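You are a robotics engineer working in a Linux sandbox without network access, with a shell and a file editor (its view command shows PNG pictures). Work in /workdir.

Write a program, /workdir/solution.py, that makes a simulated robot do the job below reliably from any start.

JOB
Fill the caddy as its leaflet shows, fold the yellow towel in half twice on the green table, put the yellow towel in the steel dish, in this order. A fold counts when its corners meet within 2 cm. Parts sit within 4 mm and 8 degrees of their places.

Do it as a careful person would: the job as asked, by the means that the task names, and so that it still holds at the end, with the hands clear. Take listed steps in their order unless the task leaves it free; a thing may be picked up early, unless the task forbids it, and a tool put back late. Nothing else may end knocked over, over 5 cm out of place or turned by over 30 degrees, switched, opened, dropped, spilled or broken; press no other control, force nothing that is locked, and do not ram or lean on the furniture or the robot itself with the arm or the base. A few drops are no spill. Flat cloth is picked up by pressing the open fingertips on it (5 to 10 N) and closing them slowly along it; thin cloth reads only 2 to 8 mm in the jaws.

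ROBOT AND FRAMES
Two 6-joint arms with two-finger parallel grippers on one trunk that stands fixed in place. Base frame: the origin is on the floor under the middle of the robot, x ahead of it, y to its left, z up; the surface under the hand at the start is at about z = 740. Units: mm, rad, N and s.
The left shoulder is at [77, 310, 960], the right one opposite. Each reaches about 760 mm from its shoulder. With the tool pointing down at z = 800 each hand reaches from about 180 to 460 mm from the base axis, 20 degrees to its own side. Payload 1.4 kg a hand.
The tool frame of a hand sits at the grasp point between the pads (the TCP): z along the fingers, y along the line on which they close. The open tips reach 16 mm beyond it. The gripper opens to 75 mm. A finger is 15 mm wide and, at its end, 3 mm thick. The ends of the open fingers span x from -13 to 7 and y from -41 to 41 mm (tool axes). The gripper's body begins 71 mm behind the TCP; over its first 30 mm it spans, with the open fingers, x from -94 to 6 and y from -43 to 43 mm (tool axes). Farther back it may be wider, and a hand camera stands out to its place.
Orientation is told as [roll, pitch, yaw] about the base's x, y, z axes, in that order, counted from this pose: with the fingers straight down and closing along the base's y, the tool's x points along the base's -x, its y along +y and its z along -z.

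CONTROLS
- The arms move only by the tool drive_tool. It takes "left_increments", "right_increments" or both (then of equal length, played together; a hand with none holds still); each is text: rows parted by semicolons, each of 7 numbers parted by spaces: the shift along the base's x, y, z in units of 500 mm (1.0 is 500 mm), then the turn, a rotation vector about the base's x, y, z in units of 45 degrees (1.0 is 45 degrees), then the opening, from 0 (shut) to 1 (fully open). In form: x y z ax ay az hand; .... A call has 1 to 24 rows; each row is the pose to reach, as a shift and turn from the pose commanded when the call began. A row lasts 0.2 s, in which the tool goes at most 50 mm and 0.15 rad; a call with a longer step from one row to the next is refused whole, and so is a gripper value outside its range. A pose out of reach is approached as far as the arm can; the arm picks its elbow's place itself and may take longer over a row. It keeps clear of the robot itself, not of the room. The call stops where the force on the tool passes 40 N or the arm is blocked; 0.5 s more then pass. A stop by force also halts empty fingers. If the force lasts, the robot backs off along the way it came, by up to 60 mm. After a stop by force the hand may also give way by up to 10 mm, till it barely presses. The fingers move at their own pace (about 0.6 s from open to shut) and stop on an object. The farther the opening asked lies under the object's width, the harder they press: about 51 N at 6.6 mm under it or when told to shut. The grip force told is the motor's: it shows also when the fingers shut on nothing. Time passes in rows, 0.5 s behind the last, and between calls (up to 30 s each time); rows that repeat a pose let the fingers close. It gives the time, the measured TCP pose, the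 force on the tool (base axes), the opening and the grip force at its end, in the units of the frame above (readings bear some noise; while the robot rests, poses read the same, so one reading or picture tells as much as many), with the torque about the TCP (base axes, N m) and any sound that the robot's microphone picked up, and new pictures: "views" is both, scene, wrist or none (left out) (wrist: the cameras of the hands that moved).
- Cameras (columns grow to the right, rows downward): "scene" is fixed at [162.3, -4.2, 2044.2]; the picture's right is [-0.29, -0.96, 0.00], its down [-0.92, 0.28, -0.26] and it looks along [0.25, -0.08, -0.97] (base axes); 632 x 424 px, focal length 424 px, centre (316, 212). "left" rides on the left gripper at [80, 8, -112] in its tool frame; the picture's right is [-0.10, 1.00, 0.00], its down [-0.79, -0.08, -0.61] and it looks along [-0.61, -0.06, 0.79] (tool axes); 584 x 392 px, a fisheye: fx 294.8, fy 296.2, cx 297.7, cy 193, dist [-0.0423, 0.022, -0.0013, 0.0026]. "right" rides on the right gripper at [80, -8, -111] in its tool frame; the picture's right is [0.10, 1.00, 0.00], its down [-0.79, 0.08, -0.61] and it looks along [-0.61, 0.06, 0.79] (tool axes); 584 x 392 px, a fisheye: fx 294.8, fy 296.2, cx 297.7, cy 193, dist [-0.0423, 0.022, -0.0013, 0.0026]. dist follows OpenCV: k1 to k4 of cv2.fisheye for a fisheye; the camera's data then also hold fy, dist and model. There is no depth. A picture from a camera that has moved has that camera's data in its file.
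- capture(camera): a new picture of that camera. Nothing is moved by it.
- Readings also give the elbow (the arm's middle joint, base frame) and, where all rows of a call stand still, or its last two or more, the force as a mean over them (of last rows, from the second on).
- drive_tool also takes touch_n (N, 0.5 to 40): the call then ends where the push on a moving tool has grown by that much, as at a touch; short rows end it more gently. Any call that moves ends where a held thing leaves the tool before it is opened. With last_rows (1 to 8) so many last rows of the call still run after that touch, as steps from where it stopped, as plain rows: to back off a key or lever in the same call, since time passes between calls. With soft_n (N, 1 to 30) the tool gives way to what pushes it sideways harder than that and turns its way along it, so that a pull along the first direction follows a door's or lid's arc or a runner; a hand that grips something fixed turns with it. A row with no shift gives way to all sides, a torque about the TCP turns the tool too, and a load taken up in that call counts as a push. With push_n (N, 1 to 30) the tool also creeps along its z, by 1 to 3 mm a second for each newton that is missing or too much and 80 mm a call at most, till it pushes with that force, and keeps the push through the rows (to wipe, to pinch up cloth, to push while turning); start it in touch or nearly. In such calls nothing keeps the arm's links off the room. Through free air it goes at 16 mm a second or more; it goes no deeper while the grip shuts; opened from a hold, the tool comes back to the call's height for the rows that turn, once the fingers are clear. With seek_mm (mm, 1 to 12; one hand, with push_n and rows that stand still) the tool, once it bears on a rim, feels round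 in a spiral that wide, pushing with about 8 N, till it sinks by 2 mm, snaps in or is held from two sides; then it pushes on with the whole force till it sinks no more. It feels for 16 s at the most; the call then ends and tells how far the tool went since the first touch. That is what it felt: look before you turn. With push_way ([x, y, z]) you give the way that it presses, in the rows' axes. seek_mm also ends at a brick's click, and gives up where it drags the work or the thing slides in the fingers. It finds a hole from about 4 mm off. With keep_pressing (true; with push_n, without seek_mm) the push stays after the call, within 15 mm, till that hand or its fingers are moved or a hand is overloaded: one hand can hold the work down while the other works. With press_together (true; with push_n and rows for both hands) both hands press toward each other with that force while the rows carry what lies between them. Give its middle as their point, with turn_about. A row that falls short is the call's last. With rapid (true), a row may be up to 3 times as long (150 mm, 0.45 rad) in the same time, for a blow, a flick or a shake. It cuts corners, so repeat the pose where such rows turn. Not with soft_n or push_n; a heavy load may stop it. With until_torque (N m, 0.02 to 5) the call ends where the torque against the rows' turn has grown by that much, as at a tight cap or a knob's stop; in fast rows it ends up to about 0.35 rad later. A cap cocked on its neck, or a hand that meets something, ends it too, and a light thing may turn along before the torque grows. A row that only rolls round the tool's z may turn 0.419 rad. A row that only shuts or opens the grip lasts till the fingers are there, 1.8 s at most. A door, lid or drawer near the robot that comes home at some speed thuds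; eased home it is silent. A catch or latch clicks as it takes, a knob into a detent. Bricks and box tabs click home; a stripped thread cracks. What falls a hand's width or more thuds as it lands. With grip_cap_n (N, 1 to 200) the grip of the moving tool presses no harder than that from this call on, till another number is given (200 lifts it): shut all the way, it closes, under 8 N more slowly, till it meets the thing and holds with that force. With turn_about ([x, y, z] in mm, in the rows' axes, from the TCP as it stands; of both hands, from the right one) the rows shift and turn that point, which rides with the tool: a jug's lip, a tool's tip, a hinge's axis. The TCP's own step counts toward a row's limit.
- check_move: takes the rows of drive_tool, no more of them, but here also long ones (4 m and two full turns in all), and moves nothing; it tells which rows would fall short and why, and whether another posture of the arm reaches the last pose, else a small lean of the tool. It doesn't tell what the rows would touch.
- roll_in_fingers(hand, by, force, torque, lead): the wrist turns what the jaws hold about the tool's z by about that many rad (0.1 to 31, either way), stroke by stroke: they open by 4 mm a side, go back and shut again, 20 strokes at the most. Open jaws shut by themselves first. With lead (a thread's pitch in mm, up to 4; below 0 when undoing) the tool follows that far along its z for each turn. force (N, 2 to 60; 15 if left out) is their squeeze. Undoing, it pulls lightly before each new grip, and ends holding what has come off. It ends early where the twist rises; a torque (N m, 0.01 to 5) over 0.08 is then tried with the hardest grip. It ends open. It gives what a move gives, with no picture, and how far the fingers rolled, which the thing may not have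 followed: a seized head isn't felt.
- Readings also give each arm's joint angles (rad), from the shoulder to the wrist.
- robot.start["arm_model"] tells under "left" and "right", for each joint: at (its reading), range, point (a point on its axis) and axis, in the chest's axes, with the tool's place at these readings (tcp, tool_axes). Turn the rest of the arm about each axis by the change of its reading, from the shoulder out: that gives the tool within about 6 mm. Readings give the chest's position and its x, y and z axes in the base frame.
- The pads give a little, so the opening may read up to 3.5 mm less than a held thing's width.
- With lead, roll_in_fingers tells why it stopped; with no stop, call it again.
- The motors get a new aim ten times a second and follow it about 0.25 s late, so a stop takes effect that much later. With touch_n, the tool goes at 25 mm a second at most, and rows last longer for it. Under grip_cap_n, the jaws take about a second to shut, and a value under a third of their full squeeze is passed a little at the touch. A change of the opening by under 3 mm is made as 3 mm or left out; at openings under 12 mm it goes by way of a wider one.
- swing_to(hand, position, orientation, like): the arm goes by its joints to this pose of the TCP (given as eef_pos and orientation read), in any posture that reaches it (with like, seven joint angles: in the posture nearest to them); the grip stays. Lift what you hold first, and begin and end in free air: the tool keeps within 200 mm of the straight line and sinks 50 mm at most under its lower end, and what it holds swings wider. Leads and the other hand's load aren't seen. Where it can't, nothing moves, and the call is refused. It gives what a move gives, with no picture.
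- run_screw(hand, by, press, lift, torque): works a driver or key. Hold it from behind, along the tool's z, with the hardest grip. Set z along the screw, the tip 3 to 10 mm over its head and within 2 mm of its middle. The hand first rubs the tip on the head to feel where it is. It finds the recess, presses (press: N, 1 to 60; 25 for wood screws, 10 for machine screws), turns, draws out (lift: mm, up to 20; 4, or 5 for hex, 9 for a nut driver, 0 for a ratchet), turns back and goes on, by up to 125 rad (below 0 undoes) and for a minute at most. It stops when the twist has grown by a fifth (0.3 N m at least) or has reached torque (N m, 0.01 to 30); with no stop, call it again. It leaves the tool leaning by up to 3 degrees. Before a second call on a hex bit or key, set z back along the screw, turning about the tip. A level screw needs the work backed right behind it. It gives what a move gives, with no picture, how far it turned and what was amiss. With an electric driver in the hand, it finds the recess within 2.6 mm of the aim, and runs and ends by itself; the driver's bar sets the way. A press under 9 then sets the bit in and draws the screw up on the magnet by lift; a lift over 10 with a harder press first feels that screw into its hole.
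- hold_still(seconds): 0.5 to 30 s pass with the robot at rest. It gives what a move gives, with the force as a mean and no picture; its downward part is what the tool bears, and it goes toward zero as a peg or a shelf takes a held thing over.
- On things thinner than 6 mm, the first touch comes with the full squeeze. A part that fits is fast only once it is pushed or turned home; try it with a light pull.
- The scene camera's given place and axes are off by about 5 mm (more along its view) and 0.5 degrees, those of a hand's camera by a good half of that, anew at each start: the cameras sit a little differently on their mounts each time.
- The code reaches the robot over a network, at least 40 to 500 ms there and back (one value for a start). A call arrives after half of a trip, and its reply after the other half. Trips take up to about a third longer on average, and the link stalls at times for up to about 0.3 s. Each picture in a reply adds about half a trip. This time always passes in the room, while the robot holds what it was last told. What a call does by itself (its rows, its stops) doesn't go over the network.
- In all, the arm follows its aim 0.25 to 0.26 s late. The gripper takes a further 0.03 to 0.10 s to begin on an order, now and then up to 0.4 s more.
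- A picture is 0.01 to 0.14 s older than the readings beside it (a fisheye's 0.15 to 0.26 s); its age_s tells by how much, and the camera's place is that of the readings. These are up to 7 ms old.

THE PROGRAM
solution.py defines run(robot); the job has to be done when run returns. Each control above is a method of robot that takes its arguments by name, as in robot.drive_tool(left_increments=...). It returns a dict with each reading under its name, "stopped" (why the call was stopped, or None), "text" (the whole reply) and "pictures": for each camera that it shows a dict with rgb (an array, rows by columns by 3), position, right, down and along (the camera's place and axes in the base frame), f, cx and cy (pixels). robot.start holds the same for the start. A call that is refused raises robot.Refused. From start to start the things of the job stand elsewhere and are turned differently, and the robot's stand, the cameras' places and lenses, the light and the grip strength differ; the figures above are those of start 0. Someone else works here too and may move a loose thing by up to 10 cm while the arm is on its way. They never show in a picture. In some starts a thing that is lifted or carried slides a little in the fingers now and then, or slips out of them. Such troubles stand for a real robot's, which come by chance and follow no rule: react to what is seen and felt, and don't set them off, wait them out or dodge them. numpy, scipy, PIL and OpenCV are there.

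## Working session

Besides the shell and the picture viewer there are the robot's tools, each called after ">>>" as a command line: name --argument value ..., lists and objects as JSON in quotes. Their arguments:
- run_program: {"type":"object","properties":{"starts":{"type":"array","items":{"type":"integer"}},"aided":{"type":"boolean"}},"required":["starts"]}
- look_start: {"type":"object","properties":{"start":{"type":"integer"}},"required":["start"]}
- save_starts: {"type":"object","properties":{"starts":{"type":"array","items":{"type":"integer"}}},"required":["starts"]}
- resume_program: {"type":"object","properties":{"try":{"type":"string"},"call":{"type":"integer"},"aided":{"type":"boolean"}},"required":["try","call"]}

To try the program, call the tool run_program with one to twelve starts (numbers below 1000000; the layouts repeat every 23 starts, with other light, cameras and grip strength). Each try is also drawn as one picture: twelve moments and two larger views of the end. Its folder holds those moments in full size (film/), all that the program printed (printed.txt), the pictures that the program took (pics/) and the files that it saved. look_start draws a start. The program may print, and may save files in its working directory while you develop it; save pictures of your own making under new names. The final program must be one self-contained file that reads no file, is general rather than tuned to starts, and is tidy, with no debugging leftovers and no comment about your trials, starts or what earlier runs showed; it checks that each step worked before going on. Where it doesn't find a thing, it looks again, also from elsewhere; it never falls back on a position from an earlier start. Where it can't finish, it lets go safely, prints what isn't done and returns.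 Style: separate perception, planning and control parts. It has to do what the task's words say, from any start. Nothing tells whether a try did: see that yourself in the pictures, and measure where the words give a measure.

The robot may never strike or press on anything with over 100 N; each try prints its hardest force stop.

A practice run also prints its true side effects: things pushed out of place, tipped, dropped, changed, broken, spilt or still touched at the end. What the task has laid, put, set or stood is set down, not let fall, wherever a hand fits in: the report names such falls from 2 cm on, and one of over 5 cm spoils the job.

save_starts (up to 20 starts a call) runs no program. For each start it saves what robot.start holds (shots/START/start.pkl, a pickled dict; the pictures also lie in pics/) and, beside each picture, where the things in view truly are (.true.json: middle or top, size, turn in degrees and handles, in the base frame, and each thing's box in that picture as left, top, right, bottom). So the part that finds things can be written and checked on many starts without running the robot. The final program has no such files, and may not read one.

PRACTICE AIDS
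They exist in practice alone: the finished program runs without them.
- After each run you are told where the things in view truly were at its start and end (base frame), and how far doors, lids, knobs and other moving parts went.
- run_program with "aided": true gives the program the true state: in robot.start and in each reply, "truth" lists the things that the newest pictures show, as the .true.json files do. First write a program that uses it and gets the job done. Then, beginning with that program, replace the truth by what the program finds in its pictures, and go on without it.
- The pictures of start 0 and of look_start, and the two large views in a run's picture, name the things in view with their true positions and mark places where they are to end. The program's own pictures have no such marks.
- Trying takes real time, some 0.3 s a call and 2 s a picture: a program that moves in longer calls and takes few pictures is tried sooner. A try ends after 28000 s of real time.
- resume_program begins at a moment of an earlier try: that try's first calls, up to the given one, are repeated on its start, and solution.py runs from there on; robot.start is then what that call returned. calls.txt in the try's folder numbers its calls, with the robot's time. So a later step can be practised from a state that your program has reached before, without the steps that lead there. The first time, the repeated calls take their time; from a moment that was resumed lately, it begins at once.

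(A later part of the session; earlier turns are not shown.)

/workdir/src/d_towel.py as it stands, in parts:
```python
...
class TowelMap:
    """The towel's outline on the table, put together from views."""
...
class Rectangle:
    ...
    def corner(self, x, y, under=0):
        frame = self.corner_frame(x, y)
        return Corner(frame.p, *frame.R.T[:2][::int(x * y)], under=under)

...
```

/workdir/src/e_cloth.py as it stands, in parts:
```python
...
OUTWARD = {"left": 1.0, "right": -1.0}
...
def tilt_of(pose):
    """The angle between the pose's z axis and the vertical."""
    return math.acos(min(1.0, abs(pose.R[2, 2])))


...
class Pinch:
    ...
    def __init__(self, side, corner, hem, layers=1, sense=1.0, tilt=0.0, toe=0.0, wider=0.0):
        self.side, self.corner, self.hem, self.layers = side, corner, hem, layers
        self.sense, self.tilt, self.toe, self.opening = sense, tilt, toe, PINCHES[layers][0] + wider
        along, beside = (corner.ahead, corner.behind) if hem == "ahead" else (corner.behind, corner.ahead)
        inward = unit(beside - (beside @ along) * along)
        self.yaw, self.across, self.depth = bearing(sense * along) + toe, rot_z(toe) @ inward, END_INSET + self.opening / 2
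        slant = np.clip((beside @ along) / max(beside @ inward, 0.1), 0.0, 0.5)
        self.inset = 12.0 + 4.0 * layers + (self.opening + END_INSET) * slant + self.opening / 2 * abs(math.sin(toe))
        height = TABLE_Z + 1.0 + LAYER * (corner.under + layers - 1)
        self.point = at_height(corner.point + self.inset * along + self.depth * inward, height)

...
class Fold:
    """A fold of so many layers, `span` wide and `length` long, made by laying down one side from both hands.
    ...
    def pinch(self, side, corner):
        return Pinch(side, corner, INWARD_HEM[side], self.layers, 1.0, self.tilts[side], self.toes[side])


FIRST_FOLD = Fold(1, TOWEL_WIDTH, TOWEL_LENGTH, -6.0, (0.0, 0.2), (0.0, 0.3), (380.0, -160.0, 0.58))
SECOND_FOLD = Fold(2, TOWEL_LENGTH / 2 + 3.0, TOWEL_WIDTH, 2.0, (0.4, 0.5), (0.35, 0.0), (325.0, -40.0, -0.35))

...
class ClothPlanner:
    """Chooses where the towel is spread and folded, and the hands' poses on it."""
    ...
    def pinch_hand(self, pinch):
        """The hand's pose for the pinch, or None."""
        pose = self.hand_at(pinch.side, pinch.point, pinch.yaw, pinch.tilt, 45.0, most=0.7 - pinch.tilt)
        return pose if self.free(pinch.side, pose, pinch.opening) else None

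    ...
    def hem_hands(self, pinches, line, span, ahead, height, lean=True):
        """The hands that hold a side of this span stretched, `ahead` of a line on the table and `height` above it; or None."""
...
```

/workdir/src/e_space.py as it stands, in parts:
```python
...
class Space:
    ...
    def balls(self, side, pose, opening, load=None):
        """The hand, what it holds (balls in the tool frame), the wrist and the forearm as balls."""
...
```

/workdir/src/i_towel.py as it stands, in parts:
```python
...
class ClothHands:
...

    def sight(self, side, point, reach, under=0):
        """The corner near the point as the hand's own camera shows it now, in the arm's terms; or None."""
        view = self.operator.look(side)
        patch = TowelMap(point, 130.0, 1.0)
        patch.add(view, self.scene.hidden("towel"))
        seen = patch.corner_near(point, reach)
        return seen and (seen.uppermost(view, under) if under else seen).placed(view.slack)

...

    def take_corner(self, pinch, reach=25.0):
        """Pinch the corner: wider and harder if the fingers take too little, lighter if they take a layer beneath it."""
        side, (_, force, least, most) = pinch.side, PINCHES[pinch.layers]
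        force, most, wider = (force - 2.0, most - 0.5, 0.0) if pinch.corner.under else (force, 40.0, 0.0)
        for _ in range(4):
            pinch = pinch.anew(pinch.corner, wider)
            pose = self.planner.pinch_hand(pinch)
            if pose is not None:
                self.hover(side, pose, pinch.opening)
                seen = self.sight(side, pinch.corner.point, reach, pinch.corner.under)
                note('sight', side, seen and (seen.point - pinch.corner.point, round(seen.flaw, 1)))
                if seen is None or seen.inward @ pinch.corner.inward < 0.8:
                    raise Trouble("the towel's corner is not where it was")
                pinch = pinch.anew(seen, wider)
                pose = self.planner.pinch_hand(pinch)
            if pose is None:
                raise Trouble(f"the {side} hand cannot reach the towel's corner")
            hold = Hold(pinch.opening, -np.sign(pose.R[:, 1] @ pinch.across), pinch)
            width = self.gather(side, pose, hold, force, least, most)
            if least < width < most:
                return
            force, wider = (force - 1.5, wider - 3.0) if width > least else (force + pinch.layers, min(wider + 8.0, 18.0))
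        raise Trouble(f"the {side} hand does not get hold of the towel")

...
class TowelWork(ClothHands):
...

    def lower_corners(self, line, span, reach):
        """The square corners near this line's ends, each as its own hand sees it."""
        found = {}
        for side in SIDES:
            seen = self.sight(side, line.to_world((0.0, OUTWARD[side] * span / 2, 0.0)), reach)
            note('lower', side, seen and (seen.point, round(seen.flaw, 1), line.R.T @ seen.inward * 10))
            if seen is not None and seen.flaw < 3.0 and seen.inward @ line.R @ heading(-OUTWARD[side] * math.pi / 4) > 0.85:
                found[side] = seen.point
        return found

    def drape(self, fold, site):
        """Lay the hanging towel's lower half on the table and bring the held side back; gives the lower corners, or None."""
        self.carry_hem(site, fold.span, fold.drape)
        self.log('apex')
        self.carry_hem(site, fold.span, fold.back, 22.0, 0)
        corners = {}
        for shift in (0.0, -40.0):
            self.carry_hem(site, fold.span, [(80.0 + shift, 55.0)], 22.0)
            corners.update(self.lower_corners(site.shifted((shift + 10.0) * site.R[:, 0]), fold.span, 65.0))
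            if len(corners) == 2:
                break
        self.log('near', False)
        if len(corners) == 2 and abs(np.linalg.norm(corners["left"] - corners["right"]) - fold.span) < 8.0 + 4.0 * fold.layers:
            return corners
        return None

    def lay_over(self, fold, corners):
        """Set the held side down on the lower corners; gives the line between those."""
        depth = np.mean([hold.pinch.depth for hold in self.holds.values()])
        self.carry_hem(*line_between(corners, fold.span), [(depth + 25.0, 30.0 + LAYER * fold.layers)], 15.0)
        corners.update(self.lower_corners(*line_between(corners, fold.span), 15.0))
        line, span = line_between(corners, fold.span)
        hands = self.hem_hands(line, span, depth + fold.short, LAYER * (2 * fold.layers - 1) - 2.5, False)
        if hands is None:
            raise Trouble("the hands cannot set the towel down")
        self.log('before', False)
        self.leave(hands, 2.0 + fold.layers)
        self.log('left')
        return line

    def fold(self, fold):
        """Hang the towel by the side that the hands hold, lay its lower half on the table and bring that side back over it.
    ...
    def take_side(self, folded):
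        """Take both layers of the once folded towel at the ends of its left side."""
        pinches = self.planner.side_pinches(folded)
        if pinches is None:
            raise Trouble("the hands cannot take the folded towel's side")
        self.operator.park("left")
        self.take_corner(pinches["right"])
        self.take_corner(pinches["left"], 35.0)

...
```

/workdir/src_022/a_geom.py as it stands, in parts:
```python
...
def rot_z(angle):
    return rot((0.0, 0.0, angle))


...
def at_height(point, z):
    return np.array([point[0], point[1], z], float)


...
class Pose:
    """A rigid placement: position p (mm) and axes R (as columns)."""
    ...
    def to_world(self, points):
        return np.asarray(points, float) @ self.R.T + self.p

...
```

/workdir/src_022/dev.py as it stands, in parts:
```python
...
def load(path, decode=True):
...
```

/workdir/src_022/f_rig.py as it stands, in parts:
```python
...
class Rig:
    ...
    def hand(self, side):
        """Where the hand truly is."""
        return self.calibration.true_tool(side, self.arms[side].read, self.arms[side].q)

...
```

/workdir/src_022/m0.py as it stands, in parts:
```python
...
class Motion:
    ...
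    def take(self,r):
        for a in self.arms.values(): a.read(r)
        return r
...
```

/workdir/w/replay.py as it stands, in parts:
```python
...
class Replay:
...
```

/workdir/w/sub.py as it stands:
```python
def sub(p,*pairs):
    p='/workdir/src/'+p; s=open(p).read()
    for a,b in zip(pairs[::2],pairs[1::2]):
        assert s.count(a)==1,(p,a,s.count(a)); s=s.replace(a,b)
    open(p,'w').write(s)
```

View /workdir/w/a.png

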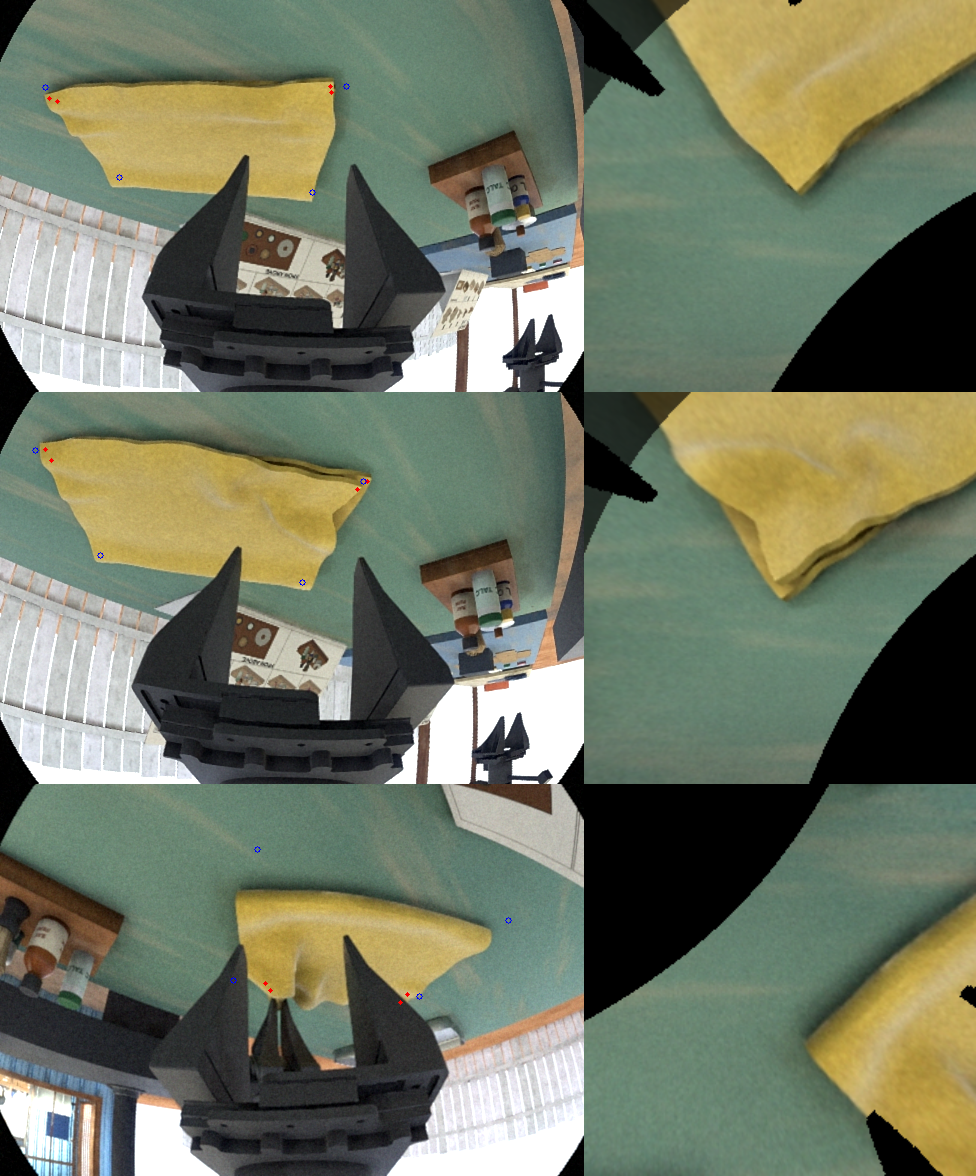

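```bash
cd /workdir; cat > w/s2.py <<'E'
import sys; sys.path.insert(0,'/workdir/w'); from replay import *
os.makedirs('/tmp/rp',exist_ok=True); os.chdir('/tmp/rp'); open('dbg.txt','w')
from x2 import *
run,state,side,a,b,yaw=sys.argv[1:7]
op=pickle.load(open(f'/workdir/runs/{run}/state_{state}.pkl','rb'))[0]
R=Replay(run,0); op.rig.robot=R; Q=rot_z(-float(yaw)); o=None
for k in range(int(a),int(b)+1):
    l=R.L[k]
    if l[1]=='capture': continue
    op.rig.take(l[3]); H=op.rig.hand(side); w=op.rig.arms[side].width
    t=H.to_world(19*UP); o=t if o is None else o
    print(k,l[1][:5],side+'_increments' in l[2] and len(l[2][side+'_increments'].split(';')),'tip',Q@(t-at_height(o,740)),'dz of fingers %.1f'%(H.R[2,1]*w),'tilt %.1f'%(tilt_of(H)*57.3),'w',w,'F',Q@op.rig.arms[side].force,(l[3]['stopped'] or '')[:40])
E
cd /tmp/rp && python /workdir/w/s2.py 026_start54 f1r right 403 423 0.58; echo; python /workdir/w/s2.py 026_start54 f1r right 334 343 0.58
```

```text
403 drive 8 tip [ 0.   0.  88.6] dz of fingers 0.2 tilt 28.3 w 51.7 F [ 0.7 -0.7  1. ] 
404 hold_ False tip [-0.8 -0.1 88.7] dz of fingers 0.1 tilt 28.3 w 51.7 F [1.7 0.3 0.1] 
406 drive 5 tip [45.6 -6.9 17.1] dz of fingers 0.1 tilt 28.6 w 51.7 F [-1.1 -0.5  0. ] 
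407 drive 2 tip [45.4 -5.4 17.1] dz of fingers 0.0 tilt 28.6 w 51.7 F [ 0.1 -0.1  0.5] 
408 drive 9 tip [35.8 -6.2  5.3] dz of fingers -0.0 tilt 27.2 w 51.5 F [-1.3  0.1 12.7] 
409 drive 8 tip [ 39.1 -16.5   6.1] dz of fingers 0.3 tilt 27.5 w 7.2 F [-2.   1.8 11.1] 
410 drive 7 tip [ 47.5 -26.7  20.2] dz of fingers 0.1 tilt 28.3 w 5.6 F [ 0.4  0.7 -0.2] 
411 drive 2 tip [ 49.7 -26.5  18.7] dz of fingers 0.0 tilt 29.0 w 5.6 F [ 0.1 -0.7  1.7] 
412 drive 2 tip [ 48.5 -27.7  16.6] dz of fingers -0.0 tilt 28.7 w 5.6 F [ 0.6  0.1 -0.2] 
413 drive 5 tip [ 46.3 -27.6   8.2] dz of fingers -0.0 tilt 28.1 w 5.6 F [-1.8 -0.1  4.5] 
414 drive 9 tip [46.1 -8.4  8.1] dz of fingers -1.6 tilt 28.7 w 63.5 F [ 0.3 -1.3  3.9] 
415 drive 6 tip [42.  -1.8 49.6] dz of fingers -0.2 tilt 28.4 w 63.7 F [-0.2 -0.3 -0.7] 
416 drive 3 tip [  5.9 -15.8  86.3] dz of fingers -0.2 tilt 28.8 w 59.7 F [ 1.   0.4 -0.6] 
417 hold_ False tip [  5.9 -15.8  86.3] dz of fingers -0.2 tilt 28.8 w 59.7 F [ 1.3  0.6 -0. ] 
419 drive 5 tip [37.5  0.3 16.9] dz of fingers 0.0 tilt 28.5 w 59.7 F [-3.1 -0.9  1.1] 
420 drive 9 tip [27.  -1.   4.7] dz of fingers -0.2 tilt 26.3 w 59.7 F [-0.8  0.1 12.7] 
421 drive 10 tip [ 28.1 -11.8   4.7] dz of fingers 0.4 tilt 26.9 w 8.8 F [ 1.3  5.  11.8] 
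422 drive 8 tip [ 35.  -23.2  19.1] dz of fingers 0.1 tilt 27.7 w 8.2 F [-0.4  0.1 -1.2] 
423 drive False tip [ 35.3 -23.4  19.3] dz of fingers 0.1 tilt 27.8 w 8.2 F [ 1.  -1.  -0.6] 

334 drive 10 tip [ 0.  0. 93.] dz of fingers 0.3 tilt 11.1 w 39.8 F [ 1.  -0.1  0.4] 
335 hold_ False tip [-0.1 -0.1 93. ] dz of fingers 0.3 tilt 11.1 w 39.8 F [ 1.2  0.  -0.1] 
337 drive 5 tip [25.3 11.4 14.4] dz of fingers 0.2 tilt 11.4 w 39.8 F [-1.8 -0.4 -0.1] 
338 drive 2 tip [27.5 11.2 15.2] dz of fingers 0.1 tilt 11.7 w 39.8 F [-1.3 -0.7  0.1] 
339 drive 2 tip [27.3 11.1 15. ] dz of fingers -0.1 tilt 11.4 w 39.8 F [ 0.5 -0.8  0. ] 
340 drive 4 tip [25.  11.3  6.5] dz of fingers 0.1 tilt 11.3 w 39.8 F [-1.5 -0.3  4.2] 
341 drive 7 tip [29.4  1.8  5.9] dz of fingers 0.1 tilt 10.7 w 5.1 F [-1.2  1.6  4.6] 
342 drive 3 tip [36.1 -2.8 19.2] dz of fingers 0.1 tilt 11.1 w 5.1 F [ 0.6  0.4 -1.1] 
343 drive False tip [36.2 -2.9 19.3] dz of fingers 0.1 tilt 11.1 w 5.1 F [-0.4  0.4 -0.6] 
```

```bash
cd /workdir; ls runs/026_start54/film; cd /tmp/rp; python - <<'E'
import cv2,numpy as np
a=cv2.imread('/workdir/runs/026_start54/film.png'); print(a.shape)
import sys; sys.path.insert(0,'/workdir/src'); import dev
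L={l[0]:l for l in dev.load('/workdir/runs/026_start54/log.pkl')}
im=L[426][3]['pictures']['left']['rgb'][...,::-1]
cv2.imwrite('/workdir/w/a.png',cv2.resize(im[70:260,200:520],None,fx=3.5,fy=3.5,interpolation=cv2.INTER_CUBIC))
for k in (405,418,426): print([t for t in L[k][3]['truth'] if t['name']=='yellow towel'])
E
```

```text
00_571s.png
01_571s.png
02_602s.png
03_602s.png
04_635s.png
05_635s.png
06_668s.png
07_668s.png
08_704s.png
09_704s.png
10_717s.png
11_717s.png
(1000, 1280, 3)
[{'name': 'yellow towel', 'centre': [473.0, -78.0, 747.0], 'corners': [[313.0, -28.0, 749.0], [466.0, -243.0, 752.0], [632.0, -140.0, 749.0], [469.0, 86.0, 743.0]], 'top_z': 762.0, 'own_corners': [[322.0, -18.0, 743.0], [313.0, -28.0, 749.0], [466.0, -243.0, 752.0], [483.0, -239.0, 743.0]], 'lies_open': 0.51}]
[{'name': 'yellow towel', 'centre': [460.0, -76.0, 747.0], 'corners': [[306.0, -14.0, 743.0], [450.0, -239.0, 748.0], [620.0, -136.0, 748.0], [455.0, 86.0, 759.0]], 'top_z': 764.0, 'own_corners': [[306.0, -14.0, 743.0], [313.0, -19.0, 752.0], [450.0, -239.0, 748.0], [469.0, -234.0, 743.0]], 'lies_open': 0.5}]
[{'name': 'yellow towel', 'centre': [454.0, -77.0, 750.0], 'corners': [[332.0, -50.0, 743.0], [436.0, -235.0, 748.0], [609.0, -137.0, 746.0], [441.0, 84.0, 759.0]], 'top_z': 784.0, 'own_corners': [[332.0, -50.0, 743.0], [337.0, -54.0, 754.0], [436.0, -235.0, 748.0], [453.0, -229.0, 743.0]], 'lies_open': 0.45}]
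```

View /workdir/w/a.png

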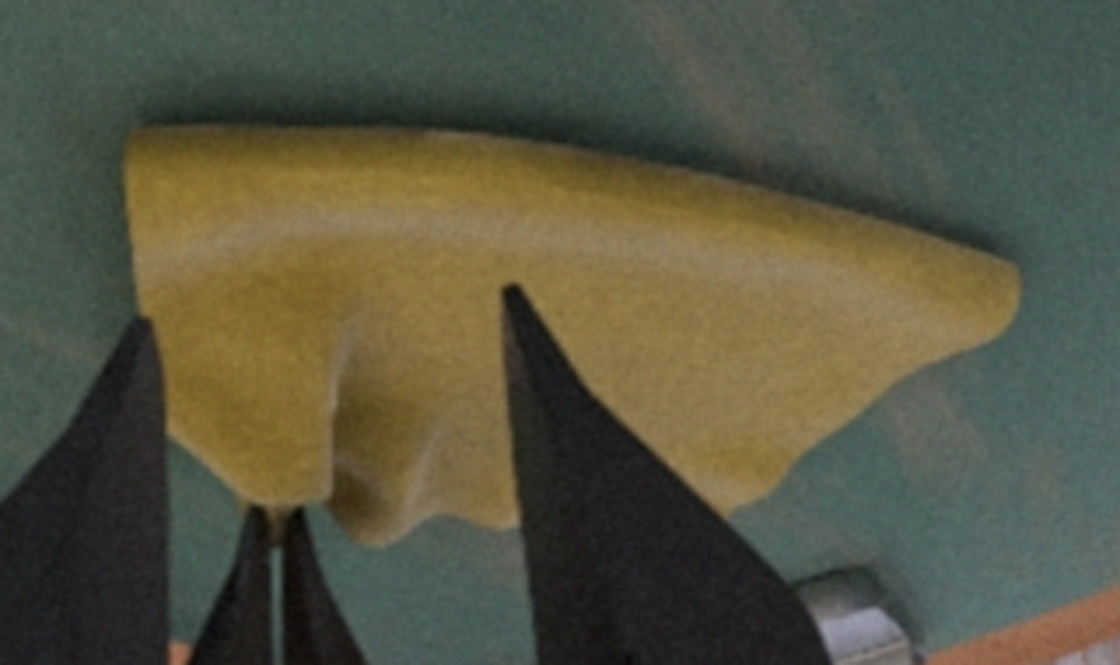

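```bash
cd /workdir; PYTHONPATH=w python - <<'E'
from sub import sub
sub('i_towel.py','''        patch = TowelMap(point, 130.0, 1.0)
''','''        patch = TowelMap(point, 130.0, 1.0, CLOTH_Z + LAYER * (layers - 1))
''','def sight(self, side, point, reach, under=0):','def sight(self, side, point, reach, layers=1, under=0):',
'reach, pinch.corner.under)','reach, pinch.layers, pinch.corner.under)',
'''        self.take_corner(pinches["left"], 35.0)''','''        self.take_corner(pinches["left"], 65.0)''',
'def lower_corners(self, line, span, reach):','def lower_corners(self, line, span, reach, layers):',
'OUTWARD[side] * span / 2, 0.0)), reach)','OUTWARD[side] * span / 2, 0.0)), reach, layers)',
'fold.span, 65.0))','fold.span, 65.0, fold.layers))','fold.span), 15.0))','fold.span), 15.0, fold.layers))',
"    def take_corner(self, pinch, reach=25.0):","    def take_corner(self, pinch, reach=35.0):")
sub('e_cloth.py','self.inset = 12.0 + 4.0 * layers +','self.inset = 4.0 + 12.0 * layers +')
E
```

```text
(no output)
```

>>> resume_program --try "022_start54" --call 333 --aided true

```text
start 54: the program ran to its end; ended at 618 s after 30 calls; force stops 0; side effects: face towel is still touched; picture: runs/027_start54/film.png
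truly, at the start (base frame, mm): wooden caddy middle [250.0, 231.0, 752.0], turned -95.0 degrees; lather bowl middle [384.0, 204.0, 761.0], turned -94.0 degrees; lather brush middle [252.0, 383.0, 785.0], turned -72.0 degrees; wax stick middle [560.0, 437.0, 768.0], turned -12.0 degrees; aftershave flask middle [431.0, 91.0, 785.0], turned -108.0 degrees; talc shaker middle [447.0, 218.0, 777.0], turned -97.0 degrees; beard oil middle [537.0, 152.0, 772.0], turned -37.0 degrees; soap cake middle [513.0, 29.0, 753.0], turned 155.0 degrees; bowl lid middle [487.0, 307.0, 753.0], turned 87.0 degrees; yellow towel middle [402.0, -67.0, 758.0], its own corners [[403.0, 20.0, 743.0], [307.0, -121.0, 749.0], [417.0, -231.0, 743.0], [489.0, -41.0, 743.0]], 35% lying open; green table top [510.0, -100.0, 740.0], turned -90.0 degrees; steel dish top [345.0, -485.0, 744.0], turned -90.0 degrees; caddy leaflet middle [725.0, 228.0, 873.0], turned -95.0 degrees; steel dish middle [345.0, -485.0, 755.0], turned -90.0 degrees
truly, at the end (base frame, mm): wooden caddy middle [280.0, 257.0, 752.0], turned -90.0 degrees; lather bowl middle [267.0, 324.0, 768.0], turned -72.0 degrees; lather brush middle [301.0, 261.0, 792.0], turned -166.0 degrees; wax stick middle [251.0, 262.0, 775.0], turned -70.0 degrees; aftershave flask middle [299.0, 214.0, 792.0], turned -115.0 degrees; talc shaker middle [265.0, 170.0, 784.0], turned -118.0 degrees; beard oil middle [247.0, 217.0, 779.0], turned -90.0 degrees; bowl lid middle [268.0, 323.0, 796.0], turned 91.0 degrees; yellow towel middle [418.0, -49.0, 748.0], its own corners [[328.0, 93.0, 743.0], [347.0, 70.0, 749.0], [345.0, -189.0, 763.0], [311.0, -180.0, 743.0]], 50% lying open; green table top [510.0, -100.0, 740.0], turned -90.0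 degrees; steel dish top [345.0, -485.0, 744.0], turned -90.0 degrees; steel dish middle [345.0, -485.0, 755.0], turned -90.0 degrees; caddy leaflet middle [725.0, 228.0, 873.0], turned -95.0 degrees
TROUBLE there is no room to fold the towel 363 pairs [328,93,743][19,-23,6] [311,-180,743][34,-9,20]
```

```bash
cd /workdir; cat runs/027_start54/dbg.txt; cd /tmp/rp; time python /workdir/w/fake.py 2>&1 | tail -8; cat /workdir/w/fake.py
```

```text
336 sight right (array([10.6,  8.6,  0.3]), 0.0)
340 pinch right 40.0 4.0 tilt 11.4 width 5.3
343 sight left (array([  4.2, -14.7,  -0.2]), 0.0)
349 pinch left 40.0 4.0 tilt 0.0 width 7.0
357 sight left (array([3.6, 0.5, 0.1]), 0.0)
363 pinch left 37.0 2.5 tilt 0.0 width 5.4
363 TROUBLE there is no room to fold the towel
45 22 caddy [292. 270.] dish [ 387. -536.] front [350. -50.] None None 0.0 3s
44 21 caddy [286. 270.] dish [ 385. -536.] front [350. -50.] None None 0.0 3s
43 20 caddy [273. 270.] dish [ 389. -528.] front [350. -50.] None None 0.0 3s
41 18 caddy [354. 282.] dish [ 401. -431.] front [350. -50.] None None 0.0 3s
40 17 caddy [379. 211.] dish [ 392. -638.] front [350. -99.] None None 0.0 3s
39 16 caddy [345. 297.] dish [ 432. -443.] front [356. -50.] None None 0.0 3s
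36 13 caddy [291. 270.] dish [ 350. -531.] front [350. -50.] None None 0.0 3s
35 12 caddy [308. 223.] dish [ 418. -626.] front [350. -87.] None None 0.0 3s
"""offline smoke test of sites"""
import sys,os,glob,time; sys.path.insert(0,'/workdir/w'); sys.path.insert(0,'/workdir/src'); os.chdir('/tmp/rp')
from x2 import *
np.set_printoptions(precision=0,suppress=True,linewidth=200); seen=set()
for r in sorted(glob.glob('/workdir/runs/0[12][289]*/state_caddy.pkl'),reverse=True):
    n=int(r.split('start')[1].split('/')[0])
    if n%23 in seen: continue
    seen.add(n%23); op=pickle.load(open(r,'rb'))[0]; C=ClothPlanner(op.space); y=C.caddy_berth(); cal=op.calibration
    if y>cal.caddy.p[1]: cal.state[cal.CADDY][1]=y; op.scene.follow_caddy()
    t=time.time(); S=[C.site(f) for f in (FIRST_FOLD,SECOND_FOLD)]; w=C.into_dish(198,43)
    print(n,n%23,'caddy',cal.caddy.p[:2],'dish',op.scene.things['dish'].pose.p[:2],'front',C.front()[:2],*[s and (s.p[:2],round(bearing(s.R[:,0]),2)) for s in S],w and round(tilt_of(w[-1]),2),'%.0fs'%(time.time()-t))
real	1m4.481s
user	1m3.009s
sys	0m0.360s
```

```bash
cd /tmp/rp; cat > /workdir/w/s3.py <<'E'
import sys,os,glob,time; sys.path.insert(0,'/workdir/w'); sys.path.insert(0,'/workdir/src'); os.chdir('/tmp/rp')
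from x2 import *
import e_cloth
np.set_printoptions(precision=0,suppress=True,linewidth=200)
op,n,tr,F=pickle.load(open('/workdir/runs/026_start54/state_f1r.pkl','rb'))[:4]; C=ClothPlanner(op.space); C.apart=lambda *a:True
gap=lambda H,o: -99 if H is None or None in H.values() else round(op.space.gap(*(op.space.balls(s,p,o) for s,p in H.items())))
for tilts,toes in (((.4,.5),(.35,0)),((.5,.5),(.35,0)),((.5,.6),(.35,0)),((.6,.6),(.35,0)),((.4,.5),(.35,.2)),((.5,.5),(.2,0)),((.5,.5),(.5,0))):
    f=Fold(2,195.,278.,2.,tilts,toes,(325.,-40.,-.35))
    P={s:f.pinch(s,F.corner(OUTWARD[s],1)) for s in SIDES}; H={s:C.pinch_hand(p) for s,p in P.items()}
    line=Pose((325,-40,743),rot_z(-.35))
    print(tilts,toes,[round(p.inset) for p in P.values()],gap(H,52),[gap(C.hem_hands(P,line,195.,*st),10) for st in [(10,2,False),(55,2,False),f.hang,*f.drape,*f.back]])
E
python /workdir/w/s3.py; sed -n 1,75p /workdir/src/e_space.py
```

```text
(0.4, 0.5) (0.35, 0) [37, 28] 18 [12, 12, 15, 12, 12, 17, 12, 12]
(0.5, 0.5) (0.35, 0) [37, 28] 29 [23, 23, 23, 23, 23, 27, 23, 23]
(0.5, 0.6) (0.35, 0) [37, 28] 40 [35, 35, 35, 35, 35, 39, 35, 35]
(0.6, 0.6) (0.35, 0) [37, 28] 51 [47, 47, 47, 47, 47, 49, 47, 47]
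(0.4, 0.5) (0.35, 0.2) [37, 33] 7 [2, 2, 3, 2, 2, 6, 2, 2]
(0.5, 0.5) (0.2, 0) [33, 28] 19 [31, 31, 31, 31, 31, 37, 31, 31]
(0.5, 0.5) (0.5, 0) [40, 28] 22 [17, 17, 17, 17, 17, 18, 17, 17]
from d_scene import *  # build: drop

# ======================================================================================
# Planning: free space, routes and viewpoints
# ======================================================================================
FULL_OPENING = 75.0
TIP_REACH = 19.0
ROW_STEP, ROW_TURN = 45.0, 0.13


def other(side):
    return SIDES[1 - SIDES.index(side)]


def straight(start, end, step=ROW_STEP, turn=ROW_TURN):
    """Poses along a straight line, at most `step` mm and `turn` rad apart."""
    twist = start.twist_to(end)
    count = max(1, math.ceil(max(np.linalg.norm(twist[:3]) / step, np.linalg.norm(twist[3:]) / turn) - 1e-6))
    return [start.nudged(twist * (k + 1) / count) for k in range(count)]


@functools.lru_cache(maxsize=None)
def hand_balls(side, opening):
    """The hand as balls (x, y, z, radius) in its tool frame."""
    balls = []
    for sign in (1.0, -1.0):
        for z in (TIP_REACH - 2, 8.0, 0.0, -8.0, -16.0, -24.0, -32.0, -42.0, -54.0):
            thick, far = finger_thickness(z), finger_far_edge(z)
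            for share in np.linspace(0.0, 1.0, 2 + int((6.0 - far) / 12)):
                x = 5.0 + share * (far - 4.0)
                balls.append((x, sign * (opening / 2 + 1.0 + thick * (1.0 - 0.6 * share) - 2.0), z, 2.0))
                balls.append((x, sign * (opening / 2 + 2.0), z, 2.0))
    balls += [(x, y, -72.0, 13.0) for x in np.linspace(-88, -5, 6) for y in np.linspace(-38, 38, 6)]
    balls += [(-44.0, 0.0, z, 33.0) for z in (-105.0, -135.0, -165.0)]
    across = 8.0 if side == "left" else -8.0
    balls += [(x, across, -122.0, 7.0) for x in np.linspace(-5, 65, 6)] + [(88.0, across, -121.0, 22.0)]
    return np.array(balls)


def tip_pose(point, axes):
    """The hand with these axes whose fingertips reach down to `point`."""
    tips = axes @ np.array([0.0, 0.0, TIP_REACH])
    lowest = tips[2] - 6.5 * abs(axes[2, 0])
    return Pose(np.asarray(point, float) - (tips[0], tips[1], lowest), axes)


class Space:
    """What the arms must keep clear of, and ways for them that do."""

    def __init__(self, scene):
        self.scene, self.calibration = scene, scene.calibration
        self.kinematics = {side: errors.kinematics for side, errors in self.calibration.errors.items()}
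        post = Shape((0, 0), (68, 0, "black"), (68, 300, "black"), (0, 300, "black"))
        self.body = [PLATE, Block.box(Pose((-60.0, 0.0, 1300.0), np.eye(3)), (60.0, 60.0, 600.0))]
        self.body += [Solid.standing(post, self.kinematics[side].base) for side in SIDES]
        self.arms = {}

    def reaches(self, side, pose, least=0.04):
        kinematics = self.kinematics[side]
        margin = kinematics.margin(pose)
        if margin < least - 0.1 or margin > least + 0.25:
            return margin > least
        return kinematics.margin(self.calibration.reading_for(side, pose)) > least

    def balls(self, side, pose, opening, load=None):
        """The hand, what it holds (balls in the tool frame), the wrist and the forearm as balls."""
        hand = hand_balls(side, round(opening))
        hand = hand if load is None else np.vstack([hand, load])
        kinematics = self.kinematics[side]
        joints = kinematics.chain(kinematics.inverse(pose)[0])[1]
        links = [joints[3] + share * (joints[2] - joints[3]) for share in np.linspace(0.0, 0.8, 5)]
        links += [joints[4], (joints[3] + joints[4]) / 2]
        return np.vstack([np.column_stack([pose.to_world(hand[:, :3]), hand[:, 3]]),
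                          np.column_stack([links, np.full(len(links), 38.0)])])
```

```bash
cd /workdir; PYTHONPATH=w python - <<'E'
from sub import sub
sub('e_cloth.py','self.inset = 4.0 + 12.0 * layers +','self.inset = 8.0 + 8.0 * layers +','2.0, (0.4, 0.5), (0.35, 0.0)','2.0, (0.45, 0.55), (0.35, 0.0)')
E
cd /tmp/rp; python /workdir/w/fake.py 2>&1 | cut -c1-170
```

```text
57 11 caddy [330. 325.] dish [ 429. -437.] front [350. -50.] (array([ 380., -160.]), 0.58) (array([325., -40.]), -0.35) 0.0 0s
56 10 caddy [287. 270.] dish [ 392. -486.] front [350. -50.] (array([ 380., -160.]), 0.58) (array([325., -40.]), -0.35) 0.0 0s
55 9 caddy [245. 270.] dish [ 288. -541.] front [350. -50.] (array([ 360., -180.]), 0.58) (array([325., -40.]), -0.35) 0.0 0s
54 8 caddy [274. 270.] dish [ 340. -492.] front [350. -50.] (array([ 380., -160.]), 0.58) (array([325., -40.]), -0.35) 0.0 0s
53 7 caddy [309. 258.] dish [ 386. -585.] front [350. -52.] (array([ 380., -160.]), 0.58) (array([325., -40.]), -0.35) 0.0 0s
52 6 caddy [276. 270.] dish [ 348. -490.] front [350. -50.] (array([ 380., -160.]), 0.58) (array([325., -40.]), -0.35) 0.0 0s
51 5 caddy [374. 257.] dish [ 381. -587.] front [350. -53.] (array([ 380., -160.]), 0.58) (array([325., -60.]), -0.43) 0.0 0s
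50 4 caddy [277. 270.] dish [ 391. -529.] front [350. -50.] (array([ 380., -160.]), 0.58) (array([325., -40.]), -0.35) 0.0 0s
49 3 caddy [273. 209.] dish [ 298. -639.] front [ 350. -101.] (array([ 360., -180.]), 0.5) (array([325., -60.]), -0.35) 0.0 0s
48 2 caddy [289. 376.] dish [ 387. -394.] front [350. -50.] (array([ 380., -120.]), 0.66) (array([325., -40.]), -0.35) 0.0 0s
47 1 caddy [308. 257.] dish [ 382. -588.] front [350. -53.] (array([ 360., -180.]), 0.58) (array([325., -40.]), -0.35) 0.0 0s
46 0 caddy [340. 270.] dish [ 450. -531.] front [364. -50.] (array([ 380., -160.]), 0.58) (array([345., -40.]), -0.35) 0.0 0s
45 22 caddy [292. 270.] dish [ 387. -536.] front [350. -50.] (array([ 380., -160.]), 0.58) (array([325., -40.]), -0.35) 0.0 0s
44 21 caddy [286. 270.] dish [ 385. -536.] front [350. -50.] (array([ 380., -160.]), 0.58) (array([325., -40.]), -0.35) 0.0 0s
43 20 caddy [273. 270.] dish [ 389. -528.] front [350. -50.] (array([ 380., -160.]), 0.58) (array([325., -40.]), -0.35) 0.0 0s
41 18 caddy [354. 282.] dish [ 401. -431.] front [350. -50.] (array([ 380., -140.]), 0.58) (array([325., -40.]), -0.35) 0.0 0s
40 17 caddy [379. 211.] dish [ 392. -638.] front [350. -99.] (array([ 380., -180.]), 0.58) (array([345., -80.]), -0.43) 0.0 0s
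39 16 caddy [345. 297.] dish [ 432. -443.] front [356. -50.] (array([ 380., -160.]), 0.58) (array([345., -40.]), -0.35) 0.0 0s
36 13 caddy [291. 270.] dish [ 350. -531.] front [350. -50.] (array([ 380., -160.]), 0.58) (array([325., -40.]), -0.35) 0.0 0s
35 12 caddy [308. 223.] dish [ 418. -626.] front [350. -87.] (array([ 380., -160.]), 0.58) (array([325., -40.]), -0.35) 0.0 0s
```

>>> resume_program --try "022_start54" --call 333 --aided true

```text
start 54: the program ran to its end; ended at 762 s after 131 calls; force stops 0; side effects: face towel is still touched; picture: runs/028_start54/film.png
truly, at the start (base frame, mm): wooden caddy middle [250.0, 231.0, 752.0], turned -95.0 degrees; lather bowl middle [384.0, 204.0, 761.0], turned -94.0 degrees; lather brush middle [252.0, 383.0, 785.0], turned -72.0 degrees; wax stick middle [560.0, 437.0, 768.0], turned -12.0 degrees; aftershave flask middle [431.0, 91.0, 785.0], turned -108.0 degrees; talc shaker middle [447.0, 218.0, 777.0], turned -97.0 degrees; beard oil middle [537.0, 152.0, 772.0], turned -37.0 degrees; soap cake middle [513.0, 29.0, 753.0], turned 155.0 degrees; bowl lid middle [487.0, 307.0, 753.0], turned 87.0 degrees; yellow towel middle [402.0, -67.0, 758.0], its own corners [[403.0, 20.0, 743.0], [307.0, -121.0, 749.0], [417.0, -231.0, 743.0], [489.0, -41.0, 743.0]], 35% lying open; green table top [510.0, -100.0, 740.0], turned -90.0 degrees; steel dish top [345.0, -485.0, 744.0], turned -90.0 degrees; caddy leaflet middle [725.0, 228.0, 873.0], turned -95.0 degrees; steel dish middle [345.0, -485.0, 755.0], turned -90.0 degrees
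truly, at the end (base frame, mm): wooden caddy middle [280.0, 257.0, 752.0], turned -90.0 degrees; lather bowl middle [267.0, 324.0, 768.0], turned -72.0 degrees; lather brush middle [301.0, 261.0, 792.0], turned -166.0 degrees; wax stick middle [251.0, 262.0, 775.0], turned -70.0 degrees; aftershave flask middle [299.0, 214.0, 792.0], turned -115.0 degrees; talc shaker middle [265.0, 170.0, 784.0], turned -118.0 degrees; beard oil middle [247.0, 217.0, 779.0], turned -90.0 degrees; bowl lid middle [268.0, 323.0, 796.0], turned 91.0 degrees; yellow towel middle [432.0, -68.0, 765.0], its own corners [[373.0, -136.0, 773.0], [383.0, -129.0, 799.0], [362.0, -155.0, 746.0], [329.0, -108.0, 745.0]], 25% lying open; green table top [510.0, -100.0, 740.0], turned -90.0 degrees; steel dish top [345.0, -485.0, 744.0], turned -90.0 degrees; steel dish middle [345.0, -485.0, 755.0], turned -90.0 degrees; caddy leaflet middle [725.0, 228.0, 873.0], turned -95.0 degrees
f1 412 pairs [336,-8,743][13,-29,5] [472,-246,743][-12,7,6]
TROUBLE the once folded towel does not hang straight 464 four 3201[329,-108,745] [47,-33,1] [51,-11,28] [58,-1,54] max 58
```

```bash
cd /workdir; cat runs/028_start54/dbg.txt | cut -c1-200; cat w/pics.py; cd /tmp/rp; python /workdir/w/pics.py 028_start54 412 464 4 0.6 lr
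```

```text
336 sight right (array([10.3,  8.7,  0.3]), 0.0)
340 pinch right 40.0 4.0 tilt 11.4 width 3.8
343 sight left (array([  1.9, -18.9,  -0.2]), 0.0)
348 pinch left 40.0 4.0 tilt 0.0 width 7.4
356 sight left (array([ 0.7, -0.3,  0.2]), 0.0)
362 pinch left 37.0 2.5 tilt 0.0 width 6.6
370 sight left (array([ 5. , -1. , -0.2]), 0.0)
376 pinch left 34.0 1.0 tilt 0.0 width 3.4
376 site [ 380. -160.  743.] 0.58
383 hang pairs [306,-31,789][-46,-55,338] [410,-279,790][4,-12,347]  tips [ 408. -263. 1138.] [ 294.  -84. 1144.]
387 apex pairs [342,-4,743][181,-46,116] [478,-246,743][202,-8,129]  tips [ 641. -119.  876.] [517.  66. 883.]
391 lower left (array([334.1,  -9. , 742.6]), 0.4, array([ 6.5, -7.6, -0. ]))
392 lower right (array([ 468. , -253.1,  743.4]), 0.5, array([7.8, 6.3, 0. ]))
392 near pairs [342,-4,743][28,-42,36] [478,-246,743][45,-13,57]  tips [ 512. -207.  797.] [386. -19. 804.]
395 lower left (array([335.2,  -7.6, 742.6]), 0.5, array([ 7. , -7.1, -0. ]))
396 lower right (array([ 467.9, -251.7,  743.3]), 0.6, array([7.3, 6.8, 0. ]))
396 before pairs [342,-4,743][34,-34,12] [478,-246,743][37,-5,35]  tips [ 503. -204.  776.] [391.  -7. 779.]
405 left pairs [336,-8,743][13,-29,5] [472,-246,743][-12,7,6]  tips
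412 rect pairs [336,-8,743][13,-29,5] [472,-246,743][-12,7,6] [482.4 -82.9 743. ] 0.49 [202.1 283.8] 5
412 saved f1r
415 sight right (array([ -2.2, -11.4,   4.8]), 1.9)
421 pinch right 52.0 11.0 tilt 31.35 width 6.9
425 sight left (array([-24. , -12. ,   4.6]), 1.2)
431 pinch left 52.0 11.0 tilt 25.65 width 8.3
434 both pairs [363,-36,750][15,-15,10] [470,-240,743][-16,6,3]  tips [376. -49. 761.] [483.  15. 758.]
434 site [325. -40. 743.] -0.35
441 hang four 3201[290,-107,803] [0,-24,21] [-10,-4,212] [-5,11,234] max 36  tips [ 281. -102. 1038.] [ 320.   19. 1039.]
445 apex pairs [462,-173,821][5,16,22] [336,-122,744][44,-29,4]  tips [ 465. -169.  844.] [502. -47. 843.]
449 lower left (array([414.4,  25.5, 747.3]), 2.0, array([ 5.2, -8.5, -0. ]))
450 lower right (array([ 327. , -130.5,  747.5]), 1.0, array([ 7.7,  6.4, -0. ]))
450 near four 3201[336,-122,744] [44,-29,4] [44,-4,35] [48,10,57] max 52  tips [ 377. -136.  802.] [419. -16. 799.]
455 hang four 3201[272,-93,801] [3,-25,21] [8,-7,211] [15,3,237] max 30  tips [ 279. -104. 1040.] [ 323.   19. 1041.]
459 apex pairs [461,-168,817][7,10,26] [330,-108,745][46,-33,1]  tips [ 464. -171.  845.] [506. -46. 844.]
463 lower left (array([415.3,  34.3, 747.5]), 1.8, array([ 4.9, -8.7,  0. ]))
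464 lower right (array([ 319.6, -117.1,  747.5]), 0.8, array([ 8. ,  6.1, -0. ]))
464 near four 3201[329,-108,745] [47,-33,1] [51,-11,28] [58,-1,54] max 58  tips [ 375. -137.  801.] [420. -15. 798.]
464 TROUBLE the once folded towel does not hang straight
import sys,glob; sys.path.insert(0,'/workdir/src'); sys.path.insert(0,'/workdir/w')
import dev,cv2; from mont import mont
# usage: pics.py run[,run..] from to [cols] [scale] [cams]
runs=sys.argv[1].split(','); a,b=int(sys.argv[2]),int(sys.argv[3]); cols=int(sys.argv[4]) if len(sys.argv)>4 else 4; sc=float(sys.argv[5]) if len(sys.argv)>5 else .75
cams=sys.argv[6] if len(sys.argv)>6 else 'slr'
ims=[];lab=[]
for run in runs:
  for n,name,kw,r in dev.load(f'/workdir/runs/{run}/log.pkl',False):
    if a<=n<=b:
        for c,p in r['pictures'].items():
            if c[0] in cams: ims.append(cv2.imdecode(p['rgb'],1)[...,::-1].copy()); lab.append(f'{run[-7:]} {n}{c[0]}')
mont(ims,cols,'/workdir/w/a.png',scale=sc,labels=lab); print(len(ims))
17
```

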